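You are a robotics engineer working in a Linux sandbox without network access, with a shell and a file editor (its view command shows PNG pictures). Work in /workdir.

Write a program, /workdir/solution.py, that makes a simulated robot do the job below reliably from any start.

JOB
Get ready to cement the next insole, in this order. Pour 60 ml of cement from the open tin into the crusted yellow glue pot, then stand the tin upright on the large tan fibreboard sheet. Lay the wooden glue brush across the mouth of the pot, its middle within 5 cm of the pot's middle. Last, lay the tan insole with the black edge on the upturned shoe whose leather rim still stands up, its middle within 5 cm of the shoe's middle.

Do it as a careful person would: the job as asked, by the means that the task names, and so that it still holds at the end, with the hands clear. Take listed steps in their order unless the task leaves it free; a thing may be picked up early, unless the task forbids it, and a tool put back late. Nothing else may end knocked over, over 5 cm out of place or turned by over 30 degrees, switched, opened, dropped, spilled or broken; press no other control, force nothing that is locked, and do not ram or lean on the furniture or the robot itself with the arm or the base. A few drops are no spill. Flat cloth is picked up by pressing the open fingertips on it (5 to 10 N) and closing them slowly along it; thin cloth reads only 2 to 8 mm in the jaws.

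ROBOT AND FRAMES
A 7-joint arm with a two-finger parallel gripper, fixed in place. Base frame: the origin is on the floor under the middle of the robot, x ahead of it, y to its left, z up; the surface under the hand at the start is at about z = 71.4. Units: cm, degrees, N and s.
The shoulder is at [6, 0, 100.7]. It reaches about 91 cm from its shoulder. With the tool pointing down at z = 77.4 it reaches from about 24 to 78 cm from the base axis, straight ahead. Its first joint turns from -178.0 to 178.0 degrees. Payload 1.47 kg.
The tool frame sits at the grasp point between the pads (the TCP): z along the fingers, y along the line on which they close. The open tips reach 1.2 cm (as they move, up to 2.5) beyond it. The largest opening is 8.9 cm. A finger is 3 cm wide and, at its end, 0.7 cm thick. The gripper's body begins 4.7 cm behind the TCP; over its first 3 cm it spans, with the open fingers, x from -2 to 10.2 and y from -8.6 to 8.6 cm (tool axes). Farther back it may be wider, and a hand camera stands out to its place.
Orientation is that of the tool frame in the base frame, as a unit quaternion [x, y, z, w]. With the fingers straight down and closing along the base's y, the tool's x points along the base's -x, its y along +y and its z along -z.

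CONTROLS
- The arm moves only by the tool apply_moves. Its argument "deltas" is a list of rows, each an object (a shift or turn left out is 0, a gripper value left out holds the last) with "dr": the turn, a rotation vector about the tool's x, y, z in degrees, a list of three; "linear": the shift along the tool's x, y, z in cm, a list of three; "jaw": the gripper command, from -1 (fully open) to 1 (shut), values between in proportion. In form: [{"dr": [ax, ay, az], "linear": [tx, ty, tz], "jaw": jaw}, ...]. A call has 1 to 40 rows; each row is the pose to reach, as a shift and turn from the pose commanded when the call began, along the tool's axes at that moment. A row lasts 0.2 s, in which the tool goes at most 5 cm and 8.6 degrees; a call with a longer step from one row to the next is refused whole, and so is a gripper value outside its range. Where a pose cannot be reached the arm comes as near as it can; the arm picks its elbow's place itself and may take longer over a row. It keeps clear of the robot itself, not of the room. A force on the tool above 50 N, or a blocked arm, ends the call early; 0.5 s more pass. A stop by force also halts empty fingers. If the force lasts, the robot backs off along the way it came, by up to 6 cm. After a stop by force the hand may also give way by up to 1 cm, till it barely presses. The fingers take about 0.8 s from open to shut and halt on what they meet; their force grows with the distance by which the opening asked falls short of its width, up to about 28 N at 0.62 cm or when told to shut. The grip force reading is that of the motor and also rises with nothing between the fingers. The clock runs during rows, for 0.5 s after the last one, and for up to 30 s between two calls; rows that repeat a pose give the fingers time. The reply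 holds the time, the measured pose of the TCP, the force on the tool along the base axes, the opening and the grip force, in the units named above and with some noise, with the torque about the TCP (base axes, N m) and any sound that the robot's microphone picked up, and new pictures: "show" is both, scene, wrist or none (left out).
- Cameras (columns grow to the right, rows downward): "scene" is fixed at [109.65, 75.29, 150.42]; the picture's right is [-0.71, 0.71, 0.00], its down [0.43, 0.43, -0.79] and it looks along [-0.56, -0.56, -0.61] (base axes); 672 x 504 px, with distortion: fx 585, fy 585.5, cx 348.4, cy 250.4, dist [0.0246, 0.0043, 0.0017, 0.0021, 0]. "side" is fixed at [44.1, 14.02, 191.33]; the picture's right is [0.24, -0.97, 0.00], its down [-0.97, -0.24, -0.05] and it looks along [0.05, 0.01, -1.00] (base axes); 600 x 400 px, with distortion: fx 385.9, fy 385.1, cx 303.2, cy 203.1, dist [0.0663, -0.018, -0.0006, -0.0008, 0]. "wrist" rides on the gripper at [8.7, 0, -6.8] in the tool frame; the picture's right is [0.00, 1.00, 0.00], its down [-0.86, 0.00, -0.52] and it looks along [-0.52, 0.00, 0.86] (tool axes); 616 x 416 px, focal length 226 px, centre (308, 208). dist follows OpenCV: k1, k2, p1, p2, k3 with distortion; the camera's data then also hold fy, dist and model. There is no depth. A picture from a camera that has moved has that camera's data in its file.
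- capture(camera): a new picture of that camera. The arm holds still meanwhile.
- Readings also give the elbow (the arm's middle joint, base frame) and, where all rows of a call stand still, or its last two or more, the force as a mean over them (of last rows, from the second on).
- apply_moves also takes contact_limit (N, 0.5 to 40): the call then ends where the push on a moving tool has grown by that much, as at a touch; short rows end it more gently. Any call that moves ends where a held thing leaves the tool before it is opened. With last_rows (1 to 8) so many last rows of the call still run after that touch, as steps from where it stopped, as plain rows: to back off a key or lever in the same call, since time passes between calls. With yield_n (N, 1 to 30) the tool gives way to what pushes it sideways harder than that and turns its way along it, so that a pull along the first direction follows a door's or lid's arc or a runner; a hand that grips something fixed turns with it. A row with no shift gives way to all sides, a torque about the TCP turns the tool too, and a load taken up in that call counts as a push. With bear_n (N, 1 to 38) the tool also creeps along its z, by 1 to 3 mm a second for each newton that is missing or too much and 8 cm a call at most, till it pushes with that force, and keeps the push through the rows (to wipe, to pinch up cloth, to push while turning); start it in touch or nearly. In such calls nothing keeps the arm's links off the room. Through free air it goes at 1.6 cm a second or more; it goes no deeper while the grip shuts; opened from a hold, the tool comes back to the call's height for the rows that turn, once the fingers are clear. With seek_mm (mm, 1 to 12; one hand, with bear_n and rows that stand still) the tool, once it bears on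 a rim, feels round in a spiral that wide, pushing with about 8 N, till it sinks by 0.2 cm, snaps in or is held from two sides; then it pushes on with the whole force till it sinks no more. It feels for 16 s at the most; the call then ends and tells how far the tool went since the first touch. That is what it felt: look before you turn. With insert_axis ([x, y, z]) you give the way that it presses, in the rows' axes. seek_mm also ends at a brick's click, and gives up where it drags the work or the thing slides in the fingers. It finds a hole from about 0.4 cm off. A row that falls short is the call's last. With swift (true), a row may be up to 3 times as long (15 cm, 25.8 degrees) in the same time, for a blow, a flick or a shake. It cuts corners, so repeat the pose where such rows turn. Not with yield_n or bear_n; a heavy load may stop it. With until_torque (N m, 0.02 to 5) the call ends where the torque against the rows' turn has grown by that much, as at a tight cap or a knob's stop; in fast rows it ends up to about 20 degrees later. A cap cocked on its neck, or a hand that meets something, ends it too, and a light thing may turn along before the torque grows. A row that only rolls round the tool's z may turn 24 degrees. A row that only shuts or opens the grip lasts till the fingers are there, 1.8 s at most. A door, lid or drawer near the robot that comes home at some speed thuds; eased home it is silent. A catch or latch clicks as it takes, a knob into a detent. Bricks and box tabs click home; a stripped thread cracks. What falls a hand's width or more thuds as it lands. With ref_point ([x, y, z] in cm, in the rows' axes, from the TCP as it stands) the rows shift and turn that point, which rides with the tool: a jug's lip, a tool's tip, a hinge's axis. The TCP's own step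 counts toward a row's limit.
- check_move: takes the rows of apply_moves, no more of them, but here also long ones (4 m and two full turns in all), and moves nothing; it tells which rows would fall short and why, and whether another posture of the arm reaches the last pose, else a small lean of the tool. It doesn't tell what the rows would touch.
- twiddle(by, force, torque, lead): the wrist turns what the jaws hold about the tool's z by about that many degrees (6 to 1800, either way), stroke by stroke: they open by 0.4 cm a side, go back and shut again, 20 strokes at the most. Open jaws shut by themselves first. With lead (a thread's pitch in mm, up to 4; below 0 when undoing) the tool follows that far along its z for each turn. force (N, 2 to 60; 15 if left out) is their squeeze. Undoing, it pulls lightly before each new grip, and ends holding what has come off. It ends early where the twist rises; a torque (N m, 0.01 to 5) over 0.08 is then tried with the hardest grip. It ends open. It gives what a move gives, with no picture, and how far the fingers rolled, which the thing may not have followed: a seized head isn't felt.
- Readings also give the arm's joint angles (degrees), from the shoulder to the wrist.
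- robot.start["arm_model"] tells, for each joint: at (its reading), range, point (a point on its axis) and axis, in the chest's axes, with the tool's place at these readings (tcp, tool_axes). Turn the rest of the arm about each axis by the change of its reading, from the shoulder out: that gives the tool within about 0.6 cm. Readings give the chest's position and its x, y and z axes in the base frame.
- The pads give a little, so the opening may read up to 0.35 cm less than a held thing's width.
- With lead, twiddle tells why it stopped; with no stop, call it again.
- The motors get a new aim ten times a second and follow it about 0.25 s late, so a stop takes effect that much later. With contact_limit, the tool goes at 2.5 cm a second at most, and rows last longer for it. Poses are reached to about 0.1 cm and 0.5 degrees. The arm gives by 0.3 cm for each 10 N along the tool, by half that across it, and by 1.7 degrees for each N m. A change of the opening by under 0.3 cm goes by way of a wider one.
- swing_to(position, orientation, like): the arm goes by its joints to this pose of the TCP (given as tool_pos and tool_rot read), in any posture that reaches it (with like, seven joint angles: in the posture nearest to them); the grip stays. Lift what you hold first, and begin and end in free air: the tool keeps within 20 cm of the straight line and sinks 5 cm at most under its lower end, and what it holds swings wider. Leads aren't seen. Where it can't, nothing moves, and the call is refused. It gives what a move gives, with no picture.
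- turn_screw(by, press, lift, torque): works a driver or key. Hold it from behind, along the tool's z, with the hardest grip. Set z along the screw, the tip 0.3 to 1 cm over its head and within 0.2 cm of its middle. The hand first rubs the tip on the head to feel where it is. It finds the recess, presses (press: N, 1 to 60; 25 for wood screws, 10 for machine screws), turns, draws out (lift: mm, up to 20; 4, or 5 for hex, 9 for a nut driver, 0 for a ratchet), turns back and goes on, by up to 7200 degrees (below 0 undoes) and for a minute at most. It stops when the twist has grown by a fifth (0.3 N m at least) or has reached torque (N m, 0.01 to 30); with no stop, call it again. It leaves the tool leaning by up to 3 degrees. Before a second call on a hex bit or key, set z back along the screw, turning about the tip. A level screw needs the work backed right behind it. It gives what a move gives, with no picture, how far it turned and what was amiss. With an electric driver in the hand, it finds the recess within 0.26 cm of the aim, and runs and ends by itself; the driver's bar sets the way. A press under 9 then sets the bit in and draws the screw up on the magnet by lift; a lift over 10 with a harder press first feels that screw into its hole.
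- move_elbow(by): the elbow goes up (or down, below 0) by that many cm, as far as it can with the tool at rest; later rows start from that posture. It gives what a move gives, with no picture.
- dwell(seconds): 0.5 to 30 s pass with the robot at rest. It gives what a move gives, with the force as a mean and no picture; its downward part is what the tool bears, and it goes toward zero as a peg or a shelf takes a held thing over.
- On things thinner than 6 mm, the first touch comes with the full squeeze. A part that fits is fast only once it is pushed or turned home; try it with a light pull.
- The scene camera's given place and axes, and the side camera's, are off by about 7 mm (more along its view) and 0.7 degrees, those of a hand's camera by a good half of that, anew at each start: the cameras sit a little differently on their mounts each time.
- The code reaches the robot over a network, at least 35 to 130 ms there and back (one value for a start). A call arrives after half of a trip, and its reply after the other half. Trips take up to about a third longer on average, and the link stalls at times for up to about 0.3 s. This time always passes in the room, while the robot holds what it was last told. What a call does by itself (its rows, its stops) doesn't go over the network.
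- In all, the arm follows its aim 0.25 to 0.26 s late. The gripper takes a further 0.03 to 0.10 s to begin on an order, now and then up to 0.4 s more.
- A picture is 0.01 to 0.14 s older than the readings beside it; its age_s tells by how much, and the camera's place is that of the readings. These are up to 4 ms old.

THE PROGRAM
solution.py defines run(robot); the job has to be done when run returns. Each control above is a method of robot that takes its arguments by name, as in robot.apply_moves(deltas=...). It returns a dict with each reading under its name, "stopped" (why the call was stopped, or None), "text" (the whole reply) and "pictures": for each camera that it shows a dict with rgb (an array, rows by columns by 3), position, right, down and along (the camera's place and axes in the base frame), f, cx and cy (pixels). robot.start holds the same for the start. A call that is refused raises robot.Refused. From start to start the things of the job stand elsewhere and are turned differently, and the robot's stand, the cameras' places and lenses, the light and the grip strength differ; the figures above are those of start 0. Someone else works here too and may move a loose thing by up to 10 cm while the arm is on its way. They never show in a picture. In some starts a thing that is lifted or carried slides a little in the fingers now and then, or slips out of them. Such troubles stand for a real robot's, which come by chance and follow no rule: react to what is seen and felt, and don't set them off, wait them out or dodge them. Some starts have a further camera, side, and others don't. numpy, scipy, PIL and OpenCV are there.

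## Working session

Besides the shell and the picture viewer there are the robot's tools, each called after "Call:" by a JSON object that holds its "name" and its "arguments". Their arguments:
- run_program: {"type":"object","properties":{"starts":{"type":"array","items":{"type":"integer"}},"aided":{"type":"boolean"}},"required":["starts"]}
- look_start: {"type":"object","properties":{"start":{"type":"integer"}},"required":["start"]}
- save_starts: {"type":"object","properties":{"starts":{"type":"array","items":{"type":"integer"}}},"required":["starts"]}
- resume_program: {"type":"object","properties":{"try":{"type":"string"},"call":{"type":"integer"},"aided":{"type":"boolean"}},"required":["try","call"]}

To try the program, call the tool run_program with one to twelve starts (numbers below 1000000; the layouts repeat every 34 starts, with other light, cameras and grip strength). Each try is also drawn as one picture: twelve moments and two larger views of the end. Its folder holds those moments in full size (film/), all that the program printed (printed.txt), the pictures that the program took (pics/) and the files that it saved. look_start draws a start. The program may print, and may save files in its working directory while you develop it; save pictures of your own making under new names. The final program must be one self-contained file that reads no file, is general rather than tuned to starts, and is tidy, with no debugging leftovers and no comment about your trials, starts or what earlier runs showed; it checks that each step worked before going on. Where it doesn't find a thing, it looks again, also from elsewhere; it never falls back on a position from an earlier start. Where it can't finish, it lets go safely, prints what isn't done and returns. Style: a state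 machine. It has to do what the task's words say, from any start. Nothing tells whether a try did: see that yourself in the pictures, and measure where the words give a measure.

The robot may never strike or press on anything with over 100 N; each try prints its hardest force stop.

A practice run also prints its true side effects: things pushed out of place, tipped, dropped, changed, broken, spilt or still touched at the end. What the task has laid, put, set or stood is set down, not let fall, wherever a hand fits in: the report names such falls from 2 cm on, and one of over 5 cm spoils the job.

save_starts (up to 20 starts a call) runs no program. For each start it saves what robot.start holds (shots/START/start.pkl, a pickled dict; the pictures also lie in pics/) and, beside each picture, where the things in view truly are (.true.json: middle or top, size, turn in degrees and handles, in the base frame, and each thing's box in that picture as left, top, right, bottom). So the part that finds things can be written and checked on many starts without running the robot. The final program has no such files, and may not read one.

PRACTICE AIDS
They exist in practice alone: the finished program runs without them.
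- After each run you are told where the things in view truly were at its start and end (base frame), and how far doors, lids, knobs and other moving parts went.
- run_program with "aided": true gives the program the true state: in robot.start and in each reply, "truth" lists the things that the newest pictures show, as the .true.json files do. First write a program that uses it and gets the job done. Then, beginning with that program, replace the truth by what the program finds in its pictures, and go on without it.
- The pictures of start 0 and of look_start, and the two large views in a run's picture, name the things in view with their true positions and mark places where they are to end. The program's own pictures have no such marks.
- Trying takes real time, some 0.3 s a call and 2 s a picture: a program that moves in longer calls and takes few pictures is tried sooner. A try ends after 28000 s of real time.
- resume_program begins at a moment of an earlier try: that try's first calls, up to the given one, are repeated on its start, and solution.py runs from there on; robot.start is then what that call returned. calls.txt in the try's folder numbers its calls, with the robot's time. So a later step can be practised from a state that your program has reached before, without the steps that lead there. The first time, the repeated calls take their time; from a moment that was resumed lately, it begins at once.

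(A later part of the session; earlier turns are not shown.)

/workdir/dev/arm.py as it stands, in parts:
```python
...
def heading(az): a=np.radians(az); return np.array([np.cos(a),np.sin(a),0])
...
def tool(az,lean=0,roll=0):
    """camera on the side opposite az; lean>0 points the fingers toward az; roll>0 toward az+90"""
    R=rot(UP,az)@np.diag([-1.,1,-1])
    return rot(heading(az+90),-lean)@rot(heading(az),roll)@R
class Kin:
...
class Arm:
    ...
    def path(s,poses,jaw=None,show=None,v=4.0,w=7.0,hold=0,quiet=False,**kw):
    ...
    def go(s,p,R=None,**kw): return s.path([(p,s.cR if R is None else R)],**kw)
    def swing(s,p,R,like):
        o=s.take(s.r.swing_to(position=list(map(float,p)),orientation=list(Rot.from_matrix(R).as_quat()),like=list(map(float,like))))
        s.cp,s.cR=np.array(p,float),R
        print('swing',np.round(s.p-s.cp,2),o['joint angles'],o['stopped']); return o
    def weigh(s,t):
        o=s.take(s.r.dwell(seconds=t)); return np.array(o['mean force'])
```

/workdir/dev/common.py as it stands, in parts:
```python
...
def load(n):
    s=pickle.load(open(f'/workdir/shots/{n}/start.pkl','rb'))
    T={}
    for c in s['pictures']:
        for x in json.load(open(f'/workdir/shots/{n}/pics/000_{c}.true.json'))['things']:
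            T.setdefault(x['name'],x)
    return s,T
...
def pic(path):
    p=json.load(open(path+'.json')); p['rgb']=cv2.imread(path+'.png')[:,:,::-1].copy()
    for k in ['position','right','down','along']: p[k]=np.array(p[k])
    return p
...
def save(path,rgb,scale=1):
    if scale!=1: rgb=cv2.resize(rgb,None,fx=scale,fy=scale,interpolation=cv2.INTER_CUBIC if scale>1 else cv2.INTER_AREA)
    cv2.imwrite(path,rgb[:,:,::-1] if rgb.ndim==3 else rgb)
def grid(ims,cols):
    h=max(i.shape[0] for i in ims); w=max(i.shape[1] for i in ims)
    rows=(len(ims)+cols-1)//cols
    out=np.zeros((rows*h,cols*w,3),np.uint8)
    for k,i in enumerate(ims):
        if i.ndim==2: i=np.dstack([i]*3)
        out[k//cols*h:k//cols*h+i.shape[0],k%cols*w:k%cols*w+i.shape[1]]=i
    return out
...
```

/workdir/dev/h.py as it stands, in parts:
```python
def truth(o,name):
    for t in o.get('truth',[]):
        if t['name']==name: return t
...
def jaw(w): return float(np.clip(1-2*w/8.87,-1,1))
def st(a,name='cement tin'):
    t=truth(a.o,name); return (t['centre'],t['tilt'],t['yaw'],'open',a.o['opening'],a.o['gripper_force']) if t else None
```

```bash
cd /workdir; ls; ls dev runs; cat dev/arm.py; cat dev/h.py; cat dev/common.py
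```

```text
dev
out
pics
runs
shots
solution.py
start0
dev:
arm.py
ba.py
cal0.npy
clear.py
common.py
e1.py
e2.py
e3.py
e4.py
h.py
post0.py

runs:
003_start0
004_start0
005_start0
006_start0
007_start0
import numpy as np
from scipy.spatial.transform import Rotation as Rot
UP=np.array([0,0,1.])
def unit(v): v=np.asarray(v,float); return v/np.linalg.norm(v)
def heading(az): a=np.radians(az); return np.array([np.cos(a),np.sin(a),0])
def rot(axis,deg): return Rot.from_rotvec(unit(axis)*deg,degrees=True).as_matrix()
def tool(az,lean=0,roll=0):
    """camera on the side opposite az; lean>0 points the fingers toward az; roll>0 toward az+90"""
    R=rot(UP,az)@np.diag([-1.,1,-1])
    return rot(heading(az+90),-lean)@rot(heading(az),roll)@R
class Kin:
    def __init__(s,start):
        m=start['arm_model']; s.q0=np.array(m['at']); s.rng=np.array(m['range'])
        c=np.array(start['chest position']); A=np.array(start['chest axes'])
        s.pt=np.array(m['point'])@A+c; s.ax=np.array(m['axis'])@A; s.tcp=np.array(m['tcp'])@A+c; s.R=(np.array(m['tool_axes'])@A).T
    def fk(s,q):
        R=np.eye(3); t=np.zeros(3); P=[];A=[]
        for p,a,d in zip(s.pt,s.ax,np.array(q)-s.q0):
            P.append(R@p+t); A.append(R@a); r=rot(a,d); t=t+R@(p-r@p); R=R@r
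        return R@s.tcp+t,R@s.R,np.array(P),np.array(A)
    def ik(s,p,R,q,n=80):
        q=np.array(q,float)
        for _ in range(n):
            x,Rx,P,A=s.fk(q)
            e=np.r_[p-x,20*Rot.from_matrix(R@Rx.T).as_rotvec()]
            if np.linalg.norm(e)<0.02: break
            J=np.vstack([np.cross(A,x-P).T,20*A.T])
            dq=np.degrees(J.T@np.linalg.solve(J@J.T+1*np.eye(6),e))
            q=np.clip(q+dq*min(1,15/np.abs(dq).max()),s.rng[:,0],s.rng[:,1])
        return q,np.linalg.norm(e)
class Arm:
    def __init__(s,robot):
        s.r=robot; s.take(robot.start); s.cp,s.cR=s.p,s.R
    def take(s,o):
        s.o=o; s.p=np.array(o['tool_pos'],float); s.R=Rot.from_quat(o['tool_rot']).as_matrix(); return o
    def sync(s): s.cp,s.cR=s.p,s.R
    def path(s,poses,jaw=None,show=None,v=4.0,w=7.0,hold=0,quiet=False,**kw):
        seq=[]; p0,R0=s.cp,s.cR
        for p,R in poses:
            p=np.array(p,float); rv=Rot.from_matrix(R0.T@R).as_rotvec(degrees=True)
            n=int(max(1,np.ceil(np.linalg.norm(p-p0)/v-1e-6),np.ceil(np.linalg.norm(rv)/w-1e-6)))
            seq+=[(p0+(p-p0)*k/n,R0@Rot.from_rotvec(rv*k/n,degrees=True).as_matrix()) for k in range(1,n+1)]
            p0,R0=p,R
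        seq+=[seq[-1]]*hold
        while seq:
            n=min(40,len(seq))
            while np.degrees(max(Rot.from_matrix(s.cR.T@R).magnitude() for p,R in seq[:n]))>170: n-=1
            part,seq=seq[:n],seq[n:]
            rows=[{'linear':list(s.cR.T@(p-s.cp)),'dr':list(Rot.from_matrix(s.cR.T@R).as_rotvec(degrees=True))} for p,R in part]
            if jaw is not None:
                for r in rows: r['jaw']=jaw
            k=dict(kw)
            if show and not seq: k['show']=show
            o=s.take(s.r.apply_moves(deltas=rows,**k))
            s.cp,s.cR=part[-1]
            if not quiet or o['stopped']: print('go',np.round(s.cp,1),'err',np.round(s.p-s.cp,2),np.round(Rot.from_matrix(s.R@s.cR.T).as_rotvec(degrees=True),1),o['joint angles'],'open',o['opening'],o['gripper_force'],o['stopped'])
            if o['stopped']: s.sync(); break
        return o
    def go(s,p,R=None,**kw): return s.path([(p,s.cR if R is None else R)],**kw)
    def swing(s,p,R,like):
        o=s.take(s.r.swing_to(position=list(map(float,p)),orientation=list(Rot.from_matrix(R).as_quat()),like=list(map(float,like))))
        s.cp,s.cR=np.array(p,float),R
        print('swing',np.round(s.p-s.cp,2),o['joint angles'],o['stopped']); return o
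    def weigh(s,t):
        o=s.take(s.r.dwell(seconds=t)); return np.array(o['mean force'])
def truth(o,name):
    for t in o.get('truth',[]):
        if t['name']==name: return t
def tipext(w): return 1.2+np.sqrt(5.5**2-(3.5465-(8.87-w)/2)**2)-4.2039
def jaw(w): return float(np.clip(1-2*w/8.87,-1,1))
def st(a,name='cement tin'):
    t=truth(a.o,name); return (t['centre'],t['tilt'],t['yaw'],'open',a.o['opening'],a.o['gripper_force']) if t else None
import pickle, json, numpy as np, os, glob
def load(n):
    s=pickle.load(open(f'/workdir/shots/{n}/start.pkl','rb'))
    T={}
    for c in s['pictures']:
        for x in json.load(open(f'/workdir/shots/{n}/pics/000_{c}.true.json'))['things']:
            T.setdefault(x['name'],x)
    return s,T
import cv2
def ray(p,uv):
    uv=np.asarray(uv,float).reshape(-1,1,2)
    K=np.array([[p['f'],0,p['cx']],[0,p.get('fy',p['f']),p['cy']],[0,0,1]])
    n=cv2.undistortPoints(uv,K,np.array(p.get('dist',[0,0,0,0,0]),float)).reshape(-1,2)
    return n[:,:1]*np.array(p['right'])+n[:,1:]*np.array(p['down'])+np.array(p['along'])
def onz(p,uv,z):
    d=ray(p,uv); o=np.array(p['position']); return o+d*((z-o[2])/d[:,2:])
def proj(p,X):
    X=np.asarray(X,float).reshape(-1,3)-np.array(p['position'])
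    c=np.stack([X@np.array(p['right']),X@np.array(p['down']),X@np.array(p['along'])],1)
    x,y=c[:,0]/c[:,2],c[:,1]/c[:,2]
    k1,k2,p1,p2,k3=p.get('dist',[0]*5); r=x*x+y*y; g=1+k1*r+k2*r*r+k3*r**3
    xd=x*g+2*p1*x*y+p2*(r+2*x*x); yd=y*g+p1*(r+2*y*y)+2*p2*x*y
    return np.stack([p['f']*xd+p['cx'],p.get('fy',p['f'])*yd+p['cy']],1)
def pic(path):
    p=json.load(open(path+'.json')); p['rgb']=cv2.imread(path+'.png')[:,:,::-1].copy()
    for k in ['position','right','down','along']: p[k]=np.array(p[k])
    return p
def tri(ps,uvs):
    A=np.zeros((3,3)); b=np.zeros(3)
    for p,uv in zip(ps,uvs):
        d=ray(p,uv)[0]; d/=np.linalg.norm(d); M=np.eye(3)-np.outer(d,d); A+=M; b+=M@np.array(p['position'])
    return np.linalg.solve(A,b)
def save(path,rgb,scale=1):
    if scale!=1: rgb=cv2.resize(rgb,None,fx=scale,fy=scale,interpolation=cv2.INTER_CUBIC if scale>1 else cv2.INTER_AREA)
    cv2.imwrite(path,rgb[:,:,::-1] if rgb.ndim==3 else rgb)
def grid(ims,cols):
    h=max(i.shape[0] for i in ims); w=max(i.shape[1] for i in ims)
    rows=(len(ims)+cols-1)//cols
    out=np.zeros((rows*h,cols*w,3),np.uint8)
    for k,i in enumerate(ims):
        if i.ndim==2: i=np.dstack([i]*3)
        out[k//cols*h:k//cols*h+i.shape[0],k%cols*w:k%cols*w+i.shape[1]]=i
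    return out
def ortho(p,x0,x1,y0,y1,z,res):
    xs=np.arange(x0,x1,res); ys=np.arange(y0,y1,res)
    X,Y=np.meshgrid(xs,ys,indexing='ij')
    Z=z(X,Y) if callable(z) else np.full_like(X,z)
    uv=proj(p,np.stack([X,Y,Z],-1)).reshape(len(xs),len(ys),2).astype(np.float32)
    return cv2.remap(p['rgb'],uv[...,0],uv[...,1],cv2.INTER_CUBIC)
def ticks(im,x0,y0,res,step=2):
    im=im.copy()
    for i in range(0,im.shape[0],int(round(step/res))):
        for j in range(0,im.shape[1],int(round(step/res))): cv2.circle(im,(j,i),1,(0,120,255),-1)
        cv2.putText(im,'%g'%round(x0+i*res,1),(0,i+4),0,0.35,(255,0,0),1)
    for j in range(0,im.shape[1],int(round(step/res))): cv2.putText(im,'%g'%round(y0+j*res,1),(j-8,im.shape[0]-3),0,0.35,(255,0,0),1)
    return im
```

```bash
cd /workdir; cat dev/ba.py; cat dev/clear.py; cat dev/e4.py; cat dev/post0.py
```

```text
import sys; sys.path.insert(0,'/workdir/dev')
from common import *
from scipy.optimize import least_squares
from scipy.spatial.transform import Rotation as Rot
import itertools,time
def hand_mask(shape):
    m=np.full(shape[:2],255,np.uint8)
    poly=np.array([[0,400],[75,345],[120,335],[180,245],[208,245],[224,285],[190,385],[170,395],[170,400],[446,400],[446,395],[426,385],[392,285],[408,245],[436,245],[496,335],[541,345],[616,400],[616,416],[0,416]])
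    cv2.fillPoly(m,[poly],0); return cv2.erode(m,np.ones((9,9),np.uint8))
def axes(p): return np.stack([p['right'],p['down'],p['along']],1)
def fixed(p,x):
    A=axes(p); u,_,v=np.linalg.svd(A); A=u@v; B=A@Rot.from_rotvec(x[3:6],degrees=True).as_matrix()
    q=dict(p); q['position']=p['position']+A@x[:3]; q['right'],q['down'],q['along']=B.T; return q
def calibrate(ps,verbose=True):
    sift=cv2.SIFT_create(1500,contrastThreshold=0.02)
    F=[]
    for p in ps:
        g=cv2.cvtColor(p['rgb'],cv2.COLOR_RGB2GRAY); k,d=sift.detectAndCompute(g,hand_mask(g.shape)); F.append((np.array([a.pt for a in k])-0.25,d))
    M=[]
    for i,j in itertools.combinations(range(len(ps)),2):
        if np.linalg.norm(ps[i]['position']-ps[j]['position'])<3: continue
        m=[a for a,b in cv2.BFMatcher().knnMatch(F[i][1],F[j][1],k=2) if a.distance<0.7*b.distance]
        if len(m)>5: M.append((i,j,F[i][0][[a.queryIdx for a in m]],F[j][0][[a.trainIdx for a in m]]))
    def res(x,pts=False):
        Q=[fixed(p,x) for p in ps]; out=[];X=[]
        for i,j,a,b in M:
            d1=ray(Q[i],a); d2=ray(Q[j],b); t=Q[j]['position']-Q[i]['position']
            n=np.cross(d1,d2); nn=(n*n).sum(1)+1e-9
            s1=(np.cross(t,d2)*n).sum(1)/nn; s2=(np.cross(t,d1)*n).sum(1)/nn
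            out.append((n@t)/np.sqrt(nn)/np.hypot(s1,s2)*226); X.append(np.c_[Q[i]['position']+d1*s1[:,None],nn])
        return (np.concatenate(out),np.concatenate(X)) if pts else np.concatenate(out)
    x=np.zeros(6)
    for sc in [2,0.7,0.3]:
        x=least_squares(res,x,loss='cauchy',f_scale=sc).x
    r,X=res(x,True)
    if verbose: print(np.round(x,3),len(r),'med',np.median(np.abs(r)),'before',np.median(np.abs(res(np.zeros(6)))))
    return x,X[(np.abs(r)<0.5)&(X[:,3]>0.02)][:,:3]
if __name__=='__main__':
    ps=[pic(f[:-4]) for f in sorted(glob.glob(sys.argv[1]+'/pics/*_wrist.png'))]
    t=time.time(); x,X=calibrate(ps); print(time.time()-t)
    h,e=np.histogram(X[:,2],np.arange(70,75,0.1)); print(list(zip(np.round(e,1).tolist(),h.tolist())))
    calibrate(ps[::2]); calibrate(ps[1::2])
def hand_boxes(w):
    return np.array([[-1.5,1.5,-w/2-1.5,w/2+1.5,-3,2.5],[-2,2,-max(w/2+4.2,5.8),max(w/2+4.2,5.8),-9,-3],[-3.8,3.8,-5.4,5.4,-16,-6.5],[-6,0,-2.5,2.5,-13,-8],[0,10.5,-2.6,2.6,-13,-4.7]])
def segdist(X,a,b):
    t=np.clip((X-a)@(b-a)/((b-a)@(b-a)),0,1); return np.linalg.norm(X-a-t[:,None]*(b-a),axis=1).min()
def clearance(post,p,R,w,P=None,A=None,tin=None):
    X=(post-p)@R; B=hand_boxes(w)
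    d=np.maximum(np.maximum(B[:,None,0::2]-X,X-B[:,None,1::2]),0)
    out=list(np.linalg.norm(d,axis=2).min(1))+[segdist(X,np.array([0,0,-16.]),np.array([0,0,-26.]))-5]
    if P is not None: out+=[segdist(post,p-24.7*R[:,2],P[4])-5.5,segdist(post,P[4],P[3])-8]
    if tin is not None: out.append(segdist(X,tin+[0,0,3],tin+[0,0,9])-4.6)
    return np.array(out)-1.6
def run(robot):
    a=Arm(robot); K=Kin(robot.start)
    tin=np.array(truth(robot.start,'cement tin')['centre']); pot=np.array(truth(robot.start,'yellow glue pot')['centre'])
    a.go([36,5,108],tool(0,0),quiet=True)
    a.swing([40,5,105],tool(180,0),[10,-20,0,110,0,90,0])
    for p,R in [([55,10,92],tool(180,-30)),([50,0,88],tool(140,-10)),([56,18,90],tool(225,-15)),([73,-7,93],tool(180,-30)),([72,-14,90],tool(150,-25)),([70,0,90],tool(225,-20,-20)),([38,4,85],tool(180,-30)),([42,30,95],tool(180,-20)),([43,38,88],tool(220,-25))]:
        a.go(p,R,hold=3,show='wrist',quiet=True)
    a.path([([40,30,100],tool(180)),([42,0,100],tool(90))],quiet=True)
    az=10; h=heading(az); L=25
    R=tool(az,-L)
    corner=np.r_[tin[:2],81.2]+1.1*h
    tcp=corner+1.5*R[:,0]-tipext(5.85)*R[:,2]
    a.go(tcp+[0,0,6],R,jaw=-1,quiet=True)
    a.go(tcp,R,hold=2,quiet=True)
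    a.go(a.cp,jaw=1,hold=5,show='wrist',quiet=True); print(np.round(a.p-tcp,2),a.weigh(1),st(a))
    lip=R.T@(np.r_[tin[:2],83]-3*h-tcp)
    a.go(a.cp+[0,0,9],v=1.5,hold=1,quiet=True)
    az=68; h=heading(az)
    def pose(t,z=84.3,back=0):
        Rt=tool(az,t-L); return np.r_[pot[:2],z]+1.5*h-Rt@lip,Rt
    a.path([([44,5,93],tool(35,-L)),([42,28,93],tool(az,0))],v=2,w=3)
    a.go(*pose(40,89),v=1.5,w=3)
    a.go(*pose(55,85.5),v=1,w=2,hold=2,show='both'); print(st(a))
    w0=np.mean([a.weigh(30)[2] for _ in range(2)]); print('w0',w0)
    for t in range(60,92,2):
        a.go(*pose(t),v=0.5,w=1,hold=2,show='wrist',quiet=True); s=st(a)
        ws=[a.weigh(d)[2]-w0 for d in (5,10,15)]
        print(t,s,np.round(ws,2),a.o['joint angles'])
        if ws[-1]>0.5: break
    a.go(a.cp,show='both',quiet=True)
    a.go(*pose(55,85.5),v=1,w=2,hold=2,show='both'); print(st(a))
    w1=np.mean([a.weigh(30)[2] for _ in range(2)]); print('w1',w1,w1-w0)
    a.go(*pose(25,91),v=1.5,w=3)
    a.path([([44,50,93],tool(az,-L)),([44,50,93],tool(az+80,-L)),([44,50,93],tool(az+165,-L))],v=2,w=4)
    a.go([49.5,55,86],v=2); a.go([49.5,55,82],contact_limit=1.5,show='wrist'); print(st(a))
    a.go(a.cp,jaw=-1,hold=5); a.go(a.cp+[0,0,8],show='both')
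    a.go([48,54,93],tool(233,-30),hold=3,show='wrist')
    a.path([([42,45,96],tool(220,-25)),([43,38,88],tool(220,-25))],hold=3,show='wrist')
    print(truth(a.o,'yellow glue pot'))
import sys; sys.path.insert(0,'dev')
from ba import *
np.set_printoptions(precision=3,suppress=True,linewidth=150)
x=np.load('dev/cal0.npy')
ps=[fixed(pic(f),x) for f in ['runs/003_start0/pics/000_wrist','runs/003_start0/pics/017_wrist','runs/003_start0/pics/018_wrist','runs/003_start0/pics/008_wrist','runs/007_start0/pics/014_wrist','runs/007_start0/pics/015_wrist']]
obs=[]
for n in list(range(38))+[43,46]:
    s,T=load(n); p=dict(s['pictures']['scene']); q=T['yellow glue pot']; th=np.radians(q['yaw']+120)
    R=Rot.from_rotvec([0,0,-th]).as_matrix()
    p['position']=R@(p['position']-np.r_[q['centre'][:2],0])+[47.5,38.3,0]
    for k in ['right','down','along']: p[k]=R@p[k]
    ps.append(p)
ims=[]
par=np.array([56.4,37.0,-0.065,0,1.1,1.3,0])
def corners(par,z):
    a=np.radians(par[6]); u=np.array([np.cos(a),np.sin(a),0]); v=np.array([-np.sin(a),np.cos(a),0])
    c=np.stack([par[0]+par[2]*(z-72),par[1]+par[3]*(z-72),z],1)
    return [c+i*par[4]*u+j*par[5]*v for i in(-1,1) for j in(-1,1)]
z=np.arange(76,135,1.5)
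G=[]
for p in ps:
    f=cv2.GaussianBlur(p['rgb'].astype(np.float32),(0,0),1.0)
    G.append(np.sqrt((cv2.Sobel(f,-1,1,0)**2+cv2.Sobel(f,-1,0,1)**2).sum(2)))
from scipy.ndimage import map_coordinates
def score(par,ids):
    tot=0
    for i in ids:
        p=ps[i]; C=corners(par,z); d=C[0][0]-p['position']; side=np.array([-d[1],d[0],0])
        o=[((c[0]-p['position'])@side)/((c[0]-p['position'])[:2]@d[:2]) for c in C]
        for c in (C[np.argmin(o)],C[np.argmax(o)]):
            c=c[(c-p['position'])@p['along']>3]; uv=proj(p,c); tot+=np.sqrt(map_coordinates(G[i],uv.T[::-1],order=1,cval=20)).sum()
    return -tot
from scipy.optimize import minimize
best=[]
for yaw in [0,20,45,-20]:
  par[6]=yaw
  sc=np.array([.5,.5,.01,.01,.2,.2,10])
  r=minimize(lambda u:score(par+u*sc,range(len(ps))),np.zeros(7),method='Nelder-Mead',options=dict(initial_simplex=np.vstack([np.zeros(7),np.eye(7)]),maxfev=400))
  print(par+r.x*sc,r.fun); best.append((r.fun,par+r.x*sc))
par=min(best,key=lambda b:b[0])[1]
for i in [0,1,6,11]:
    im=ps[i]['rgb'].copy()
    for c in corners(par,np.arange(72,140,3.)):
        for uv in proj(ps[i],c): cv2.circle(im,tuple(uv.round().astype(int)),1,(0,255,255),-1)
    ims.append(im)
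save('out/a.png',grid(ims,2))
```

View /workdir/start0/pics/000_scene.png

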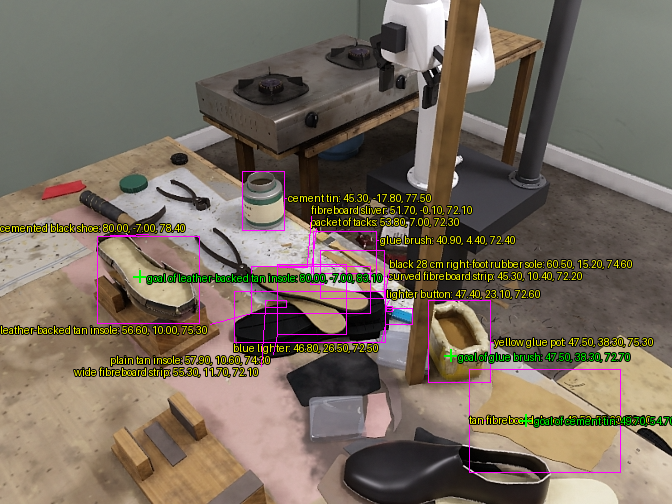

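View /workdir/start0/pics/000_side.png

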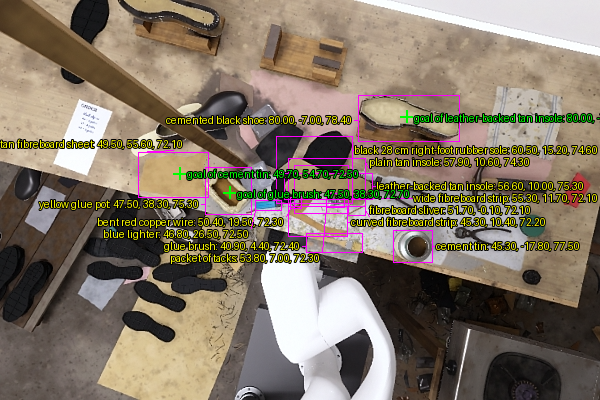

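```bash
cd /workdir; python3 -c "
import sys; sys.path.insert(0,'dev')
from common import *
fs=['runs/003_start0/pics/000_wrist','runs/007_start0/pics/014_wrist','runs/007_start0/pics/015_wrist','runs/007_start0/pics/012_wrist']
save('out/a.png',grid([pic(f)['rgb'] for f in fs],2))
s,T=load(0)
print(s['arm_model'])
for k in T: print(T[k])
"; ls runs/005_start0/pics runs/007_start0/pics | head -80
```

```text
{'at': [68.77, -32.66, -30.1, 119.24, -15.7, 89.78, -137.17], 'range': [[-175.0, 175.0], [-116.0, 118.0], [-175.0, 175.0], [-3.0, 181.0], [-175.0, 175.0], [-95.0, 178.0], [-175.0, 175.0]], 'point': [[6.0, 0.0, 0.0], [6.0, 0.0, 0.0], [0.27, -14.74, 24.67], [4.11, -12.13, 27.12], [30.68, 9.63, 34.45], [30.68, 9.63, 34.45], [36.26, 14.8, 24.75]], 'axis': [[0.0, 0.0, 1.0], [-0.9321, 0.3622, 0.0], [-0.1955, -0.503, 0.8419], [-0.6535, 0.7069, 0.2706], [0.7335, 0.6797, -0.0038], [-0.6797, 0.7335, 0.0], [0.0001, 0.0, -1.0]], 'slides': [False, False, False, False, False, False, False], 'tcp': [36.26, 14.8, 9.77], 'tool_axes': [[-1.0, 0.0002, -0.0001], [0.0002, 1.0, 0.0], [0.0001, 0.0, -1.0]]}
{'name': 'cement tin', 'centre': [45.3, -17.8, 77.5], 'size': [9.0, 9.0, 11.0], 'yaw': 23.0, 'tilt': 0, 'foot_top_z': [72.0, 83.0], 'box': [242, 171, 284, 230]}
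{'name': 'yellow glue pot', 'centre': [47.5, 38.3, 75.3], 'size': [12.1, 7.8, 6.6], 'yaw': -120.0, 'tilt': 0, 'foot_top_z': [72.0, 78.6], 'box': [428, 300, 490, 382]}
{'name': 'tan fibreboard sheet', 'centre': [49.5, 55.6, 72.1], 'size': [21.0, 16.4, 0.2], 'yaw': -90.0, 'tilt': 0, 'foot_top_z': [72.0, 72.2], 'box': [469, 369, 620, 472]}
{'name': 'glue brush', 'centre': [40.9, 4.4, 72.4], 'size': [17.3, 2.6, 0.8], 'yaw': -90.0, 'tilt': 0, 'foot_top_z': [72.0, 72.8], 'box': [313, 231, 376, 273]}
{'name': 'leather-backed tan insole', 'centre': [56.6, 10.0, 75.3], 'size': [26.2, 7.5, 0.7], 'yaw': -75.0, 'tilt': 6, 'foot_top_z': [73.5, 77.2], 'box': [251, 266, 370, 313]}
{'name': 'cemented black shoe', 'centre': [80.0, -7.0, 78.4], 'size': [28.5, 8.9, 8.7], 'yaw': 90.0, 'tilt': 1, 'foot_top_z': [73.9, 83.0], 'box': [97, 236, 199, 323]}
{'name': 'curved fibreboard strip', 'centre': [45.3, 10.4, 72.2], 'size': [19.1, 5.4, 0.2], 'yaw': -90.0, 'tilt': 2, 'foot_top_z': [72.0, 72.4], 'box': [320, 250, 384, 298]}
{'name': 'lighter button', 'centre': [47.4, 23.1, 72.6], 'moves': 'slides', 'axis': [-0.35, 0.94, 0.0], 'now': -0.0, 'shut_open': [0.0, 0.4], 'box': [386, 306, 392, 311]}
{'name': 'bent red copper wire', 'centre': [50.4, 19.5, 72.3], 'size': [5.2, 4.9, 0.3], 'yaw': -89.0, 'tilt': 3, 'foot_top_z': [71.9, 72.6]}
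{'name': 'blue lighter', 'centre': [46.8, 26.5, 72.5], 'size': [8.0, 2.3, 1.1], 'yaw': -70.0, 'tilt': 0, 'foot_top_z': [72.0, 73.1], 'box': [385, 308, 412, 324]}
{'name': 'red wire end', 'centre': [43.5, 31.1, 72.1], 'size': [2.8, 2.0, 0.3], 'yaw': -90.0, 'tilt': 0, 'foot_top_z': [72.0, 72.3]}
{'name': 'plain tan insole', 'centre': [57.9, 10.6, 74.3], 'size': [26.2, 6.9, 0.3], 'yaw': -102.0, 'tilt': 11, 'foot_top_z': [71.8, 76.9], 'box': [277, 264, 346, 334]}
{'name': 'black 28 cm right-foot rubber sole', 'centre': [60.5, 15.2, 74.6], 'size': [28.0, 9.4, 2.1], 'yaw': -36.0, 'tilt': 6, 'foot_top_z': [72.3, 76.9], 'box': [234, 291, 385, 342]}
{'name': 'packet of tacks', 'centre': [53.8, 7.0, 72.3], 'size': [4.9, 4.4, 0.7], 'yaw': -62.0, 'tilt': 0, 'foot_top_z': [72.0, 72.7], 'box': [310, 278, 323, 284]}
{'name': 'wide fibreboard strip', 'centre': [55.3, 11.7, 72.1], 'size': [14.1, 18.8, 0.2], 'yaw': -90.0, 'tilt': 0, 'foot_top_z': [72.0, 72.2], 'box': [265, 300, 286, 307]}
{'name': 'fibreboard sliver', 'centre': [51.7, -0.1, 72.1], 'size': [4.8, 4.3, 0.2], 'yaw': -90.0, 'tilt': 0, 'foot_top_z': [72.0, 72.2], 'box': [279, 264, 307, 267]}
runs/005_start0/pics:
000_scene.json
000_scene.png
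000_side.json
000_side.png
000_wrist.json
000_wrist.png
007_scene.json
007_scene.png
007_wrist.json
007_wrist.png
009_scene.json
009_scene.png
009_wrist.json
009_wrist.png
010_scene.json
010_scene.png
010_wrist.json
010_wrist.png
011_scene.json
011_scene.png
011_wrist.json
011_wrist.png
012_scene.json
012_scene.png
012_wrist.json
012_wrist.png
015_wrist.json
015_wrist.png
016_scene.json
016_scene.png
016_wrist.json
016_wrist.png
020_wrist.json
020_wrist.png
024_scene.json
024_scene.png
024_wrist.json
024_wrist.png
027_scene.json
027_scene.png
027_wrist.json
027_wrist.png
028_scene.json
028_scene.png
028_wrist.json
028_wrist.png
029_scene.json
029_scene.png
029_wrist.json
029_wrist.png
032_wrist.json
032_wrist.png
033_scene.json
033_scene.png
033_wrist.json
033_wrist.png

runs/007_start0/pics:
000_scene.json
000_scene.png
000_side.json
000_side.png
000_wrist.json
000_wrist.png
003_wrist.json
003_wrist.png
005_wrist.json
005_wrist.png
006_wrist.json
006_wrist.png
008_wrist.json
008_wrist.png
009_wrist.json
009_wrist.png
011_wrist.json
011_wrist.png
012_wrist.json
012_wrist.png
014_wrist.json
```

View /workdir/out/a.png

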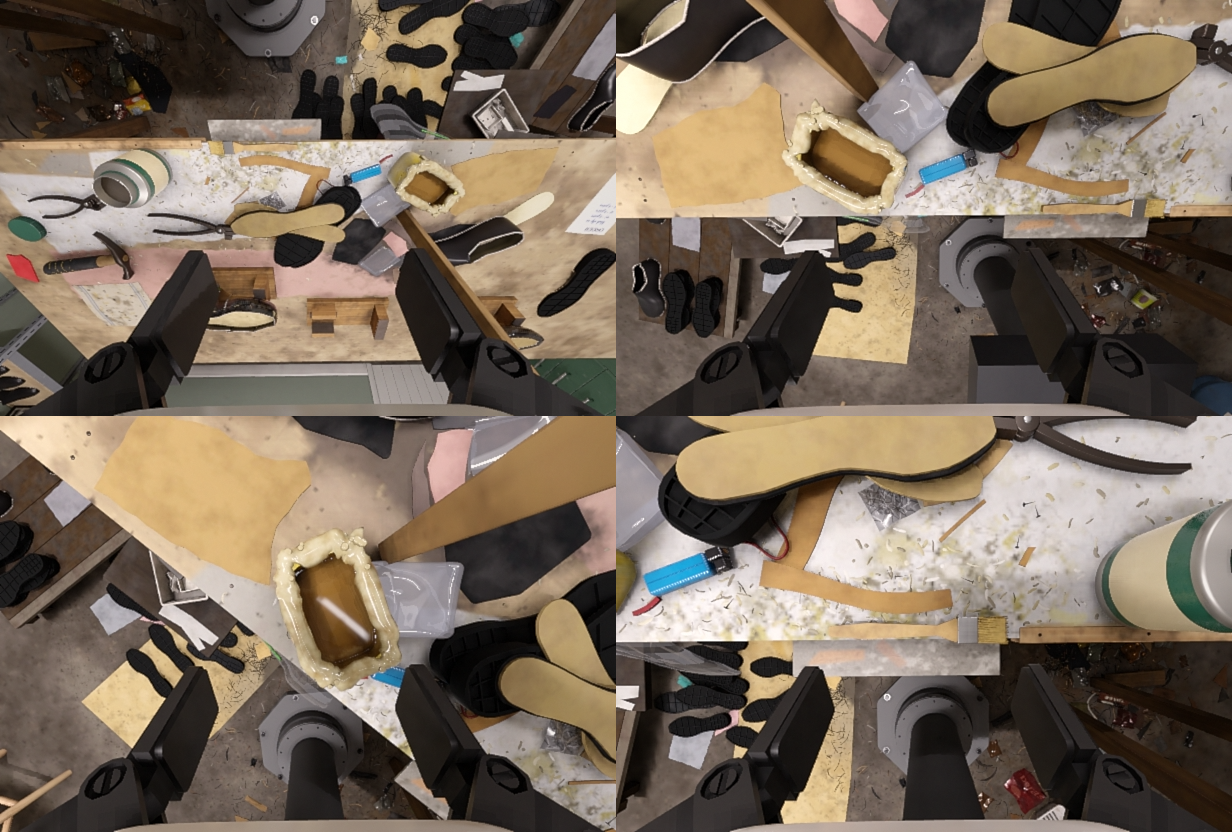

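```bash
cd /workdir; cat > dev/e5.py <<'EOF'
def run(robot):
    a=Arm(robot); K=Kin(robot.start); S=K.pt[0]
    tin=np.array(truth(robot.start,'cement tin')['centre']); pot=np.array(truth(robot.start,'yellow glue pot')['centre'])
    bearing=lambda p: np.degrees(np.arctan2(p[1]-S[1],p[0]-S[0]))
    b=bearing(tin); R=tool(b-90)
    tcp=np.r_[tin[:2],81.25+2.5]+2.8*R[:,1]
    a.go([36,5,108],tool(0,0),quiet=True)
    a.swing(tcp+[0,0,14],R,[b,-20,0,100,0,80,-90])
    a.go(tcp+[0,0,5],jaw=jaw(2.5),hold=3,show='wrist')
    a.go(tcp,v=1,hold=1,contact_limit=4)
    a.go(a.cp,jaw=1,hold=4,show='wrist'); print(st(a))
    a.go(a.cp+[0,0,12],v=1.5,hold=2,show='wrist'); print(st(a))
    lip=np.array([0,-5.75,0.75]); haz=68; h=heading(haz); left=heading(haz+90)
    def pose(t,z,az=haz,at=None):
        Rt=tool(az-90,0,t); at=pot[:2]+1.0*h[:2] if at is None else at
        return np.r_[at,z]-Rt@lip,Rt
    b=bearing(pot)-20; at=(S+42*heading(b))[:2]
    a.path([pose(0,95,b,at)],v=2,w=4)
    a.path([pose(t,95,b,at) for t in (20,40,65)],v=2,w=3,hold=2,show='both'); print(st(a))
    p,R=pose(65,88)
    a.path([(p+5*left-12*h,R)],v=2,w=3)
    a.path([(p+4*left,R)],v=2,w=3)
    a.path([pose(65,84.3)],v=1,w=3,hold=2,show='both'); print(st(a))
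    w0=np.mean([a.weigh(30)[2] for _ in range(2)]); print('w0',w0)
    height=lambda t: 79.4+1.5/np.sin(np.radians(t))+max(0,5.2/np.tan(np.radians(t)))
    for t in [70,73,76]+list(range(78,104,2)):
        a.go(*pose(t,height(t)),v=0.5,w=1,hold=2,show='wrist',quiet=True); s=st(a)
        ws=[a.weigh(d)[2]-w0 for d in (5,10)]
        print(t,s,np.round(ws,2),a.o['joint angles'])
        if ws[-1]>0.5: break
    a.go(a.cp,show='both',quiet=True)
    a.go(*pose(65,84.3),v=1,w=2,hold=2,show='both'); print(st(a))
    w1=np.mean([a.weigh(30)[2] for _ in range(2)]); print('w1',w1,w1-w0)
    print(truth(a.o,'yellow glue pot'),truth(a.o,'cement tin'))
EOF
cat dev/arm.py dev/h.py dev/e5.py > solution.py
```

```text
(no output)
```

Call:
{"name": "run_program", "arguments": {"starts": [0], "aided": true}}

```text
start 0: the program ran to its end; ended at 281 s after 38 calls; force stops 0; side effects: cement tin tipped; cement tin is still touched; picture: runs/008_start0/film.png
truly, at the start (base frame, cm): cement tin middle [45.3, -17.8, 77.5], turned 23.0 degrees; yellow glue pot middle [47.5, 38.3, 75.3], turned -120.0 degrees; tan fibreboard sheet middle [49.5, 55.6, 72.1], turned -90.0 degrees; glue brush middle [40.9, 4.4, 72.4], turned -90.0 degrees; leather-backed tan insole middle [56.6, 10.0, 75.3], turned -75.0 degrees; cemented black shoe middle [80.0, -7.0, 78.4], turned 90.0 degrees; curved fibreboard strip middle [45.3, 10.4, 72.2], turned -90.0 degrees; lighter button middle [47.4, 23.1, 72.6], slid to -0.0 (shut 0.0, open 0.4); bent red copper wire middle [50.4, 19.5, 72.3], turned -89.0 degrees; blue lighter middle [46.8, 26.5, 72.5], turned -70.0 degrees; red wire end middle [43.5, 31.1, 72.1], turned -90.0 degrees; plain tan insole middle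 [57.9, 10.6, 74.3], turned -102.0 degrees; black 28 cm right-foot rubber sole middle [60.5, 15.2, 74.6], turned -36.0 degrees; packet of tacks middle [53.8, 7.0, 72.3], turned -62.0 degrees; wide fibreboard strip middle [55.3, 11.7, 72.1], turned -90.0 degrees; fibreboard sliver middle [51.7, -0.1, 72.1], turned -90.0 degrees
truly, at the end (base frame, cm): cement tin middle [50.1, 45.0, 84.8], turned 135.0 degrees; yellow glue pot middle [47.5, 38.3, 75.3], turned -120.0 degrees; tan fibreboard sheet middle [49.5, 55.6, 72.1], turned -90.0 degrees; glue brush middle [40.9, 4.4, 72.4], turned -90.0 degrees; leather-backed tan insole middle [56.6, 10.0, 75.3], turned -75.0 degrees; cemented black shoe middle [80.0, -7.0, 78.4], turned 90.0 degrees; clear plastic bag middle [53.9, 32.2, 73.2]; blue lighter middle [46.8, 26.5, 72.5], turned -70.0 degrees; taupe leather offcut middle [63.0, 37.6, 72.2], turned -90.0 degrees; lighter button middle [47.4, 23.1, 72.6], slid to -0.0 (shut 0.0, open 0.4); pink foam offcut middle [66.6, 37.7, 72.1], turned -90.0 degrees; black leather quarter middle [65.7, 50.5, 72.1], turned -90.0 degrees; black shoe upper middle [67.8, 52.0, 75.6], turned -52.0 degrees; black leather vamp middle [66.0, 28.0, 72.1], turned -90.0 degrees; bent red copper wire middle [50.4, 19.5, 72.3], turned -89.0 degrees; small clear plastic bag middle [71.6, 33.9, 72.6]
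truly, parts that move: lighter button slides from 0 (shut) to 4 (open) mm: -0 at the start, -0 to -0 on the way, -0 at the end; lasting pincers handle turns from 0 (shut) to 32 (open) degrees: 3.9 at the start, 3.9 to 3.9 on the way, 3.9 at the end; tack pulling nippers handle turns from 0 (shut) to 32 (open) degrees: 4 at the start, 4 to 4 on the way, 4 at the end; cemented shoe right quarter margin turns from 0 (shut) to 72 (open) degrees: 72 at the start, 72 to 72 on the way, 72 at the end; cemented shoe right heel corner margin turns from 0 (shut) to 72 (open) degrees: 72 at the start, 72 to 72 on the way, 72 at the end; cemented shoe right waist margin turns from 0 (shut) to 72 (open) degrees: 72 at the start, 72 to 72 on the way, 72 at the end
0.03 0.02] [-0.4 -0.1 -0. ] [-22.9, 8.9, -1.3, 129.4, -0.1, 41.6, -89.7] open 2.51 0.1 None
go [ 47.9 -19.   83.8] err [0.01 0.03 0.03] [-0.3  0.1 -0. ] [-22.9, 8.9, -1.4, 129.3, -0.1, 41.6, -89.7] open 0.83 27.5 None
([45.5, -17.8, 77.6], 1, 22.0, 'open', 0.83, 27.5)
go [ 47.9 -19.   95.8] err [-0.03  0.04  0.04] [-0.1 -0.1  0. ] [-22.6, -1.5, -1.6, 120.2, -0.1, 61.1, -89.8] open 0.83 27.7 None
([45.5, -17.8, 89.6], 1, 22.0, 'open', 0.83, 27.7)
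go [50.  18.4 95.8] err [-0.09  0.01  0.03] [ 0.  0. -0.] [2.2, 2.0, 20.8, 116.3, -0.8, 61.8, -89.3] open 0.83 27.7 None
go [ 46.4  16.9 100.5] err [0.02 0.04 0.02] [-0.1  0.3 -0.1] [47.1, -22.4, -17.1, 170.4, 18.2, -35.6, -107.1] open 0.83 27.8 None
([50.4, 18.7, 95.5], 63, 90.0, 'open', 0.83, 27.8)
go [39.4 31.6 93.5] err [ 0.   -0.1  -0.03] [ 0.1  0.1 -0.1] [69.5, 19.3, -54.8, 153.0, -58.9, -69.0, -66.4] open 0.83 27.8 None
go [44.8 42.3 93.5] err [-0.01  0.05 -0.04] [-0.   0.1 -0.1] [69.3, 30.3, -44.6, 131.7, -51.2, -61.3, -53.5] open 0.83 28.1 None
go [48.5 40.9 89.8] err [-0.04 -0.01  0.  ] [0.1 0.  0. ] [61.2, 40.1, -41.4, 124.9, -51.0, -67.3, -53.2] open 0.83 27.5 None
([50.1, 45.0, 84.8], 64, 135.0, 'open', 0.83, 27.5)
w0 -2.61
70 ([50.2, 44.9, 83.9], 69, 139.0, 'open', 0.83, 27.8) [ 0.08 -0.1 ] [59.0, 45.2, -38.4, 125.6, -43.9, -75.2, -58.7]
73 ([50.1, 44.8, 83.9], 72, 141.0, 'open', 0.83, 27.4) [-0.15 -0.04] [57.7, 47.4, -36.8, 125.5, -41.2, -79.3, -60.7]
76 ([50.1, 44.8, 83.8], 75, 144.0, 'open', 0.83, 27.6) [0.14 0.21] [56.5, 49.9, -35.0, 125.2, -38.3, -83.4, -62.7]
78 ([50.1, 44.7, 83.9], 76, 145.0, 'open', 0.83, 28.0) [0.25 0.19] [55.6, 51.2, -34.1, 124.7, -37.2, -85.7, -63.4]
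80 ([50.0, 44.6, 83.9], 78, 147.0, 'open', 0.83, 27.9) [0.36 0.26] [54.8, 52.8, -32.9, 124.3, -35.5, -88.3, -64.5]
82 ([50.1, 44.5, 83.9], 80, 149.0, 'open', 0.83, 27.8) [0.29 0.26] [54.6, 55.0, -32.6, 123.4, -33.7, -91.2, -64.6]
84 ([50.0, 44.5, 84.0], 83, 151.0, 'open', 0.83, 28.0) [0.37 0.53] [52.7, 56.0, -30.0, 122.8, -32.7, -93.3, -66.8]
go [48.5 40.9 89.8] err [-0.04 -0.01  0.02] [-0.   0.  -0.1] [59.7, 39.2, -39.6, 125.1, -51.2, -66.3, -54.2] open 0.83 28.0 None
([50.2, 45.0, 84.8], 64, 135.0, 'open', 0.83, 28.0)
w1 -1.9899999999999998 0.6200000000000001
{'name': 'yellow glue pot', 'centre': [47.5, 38.3, 75.3], 'size': [12.1, 7.8, 6.6], 'yaw': -120.0, 'tilt': 0, 'foot_top_z': [72.0, 78.6]} {'name': 'cement tin', 'centre': [50.1, 45.0, 84.8], 'size': [9.0, 9.0, 11.0], 'yaw': 135.0, 'tilt': 64, 'foot_top_z': [76.7, 93.0]}
```

```bash
cd /workdir; ls runs/008_start0/pics | grep png | tr '\n' ' '; python3 -c "
import sys; sys.path.insert(0,'dev')
from common import *
fs=sorted(glob.glob('runs/008_start0/pics/*_wrist.png'))
print(fs)
save('out/a.png',grid([pic(f[:-4])['rgb'] for f in [fs[1],fs[2],fs[5],fs[8],fs[-3],fs[-1]]],2))
fs=sorted(glob.glob('runs/008_start0/pics/*_scene.png'))
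save('out/b.png',grid([pic(f[:-4])['rgb'][100:450,330:672] for f in fs[1:]],2),2)
"
```

```text
000_scene.png 000_side.png 000_wrist.png 003_wrist.png 006_wrist.png 007_wrist.png 010_scene.png 010_wrist.png 014_scene.png 014_wrist.png 019_wrist.png 024_wrist.png 029_wrist.png 034_wrist.png 038_wrist.png 042_wrist.png 046_wrist.png 050_scene.png 050_wrist.png 051_scene.png 051_wrist.png ['runs/008_start0/pics/000_wrist.png', 'runs/008_start0/pics/003_wrist.png', 'runs/008_start0/pics/006_wrist.png', 'runs/008_start0/pics/007_wrist.png', 'runs/008_start0/pics/010_wrist.png', 'runs/008_start0/pics/014_wrist.png', 'runs/008_start0/pics/019_wrist.png', 'runs/008_start0/pics/024_wrist.png', 'runs/008_start0/pics/029_wrist.png', 'runs/008_start0/pics/034_wrist.png', 'runs/008_start0/pics/038_wrist.png', 'runs/008_start0/pics/042_wrist.png', 'runs/008_start0/pics/046_wrist.png', 'runs/008_start0/pics/050_wrist.png', 'runs/008_start0/pics/051_wrist.png']
```

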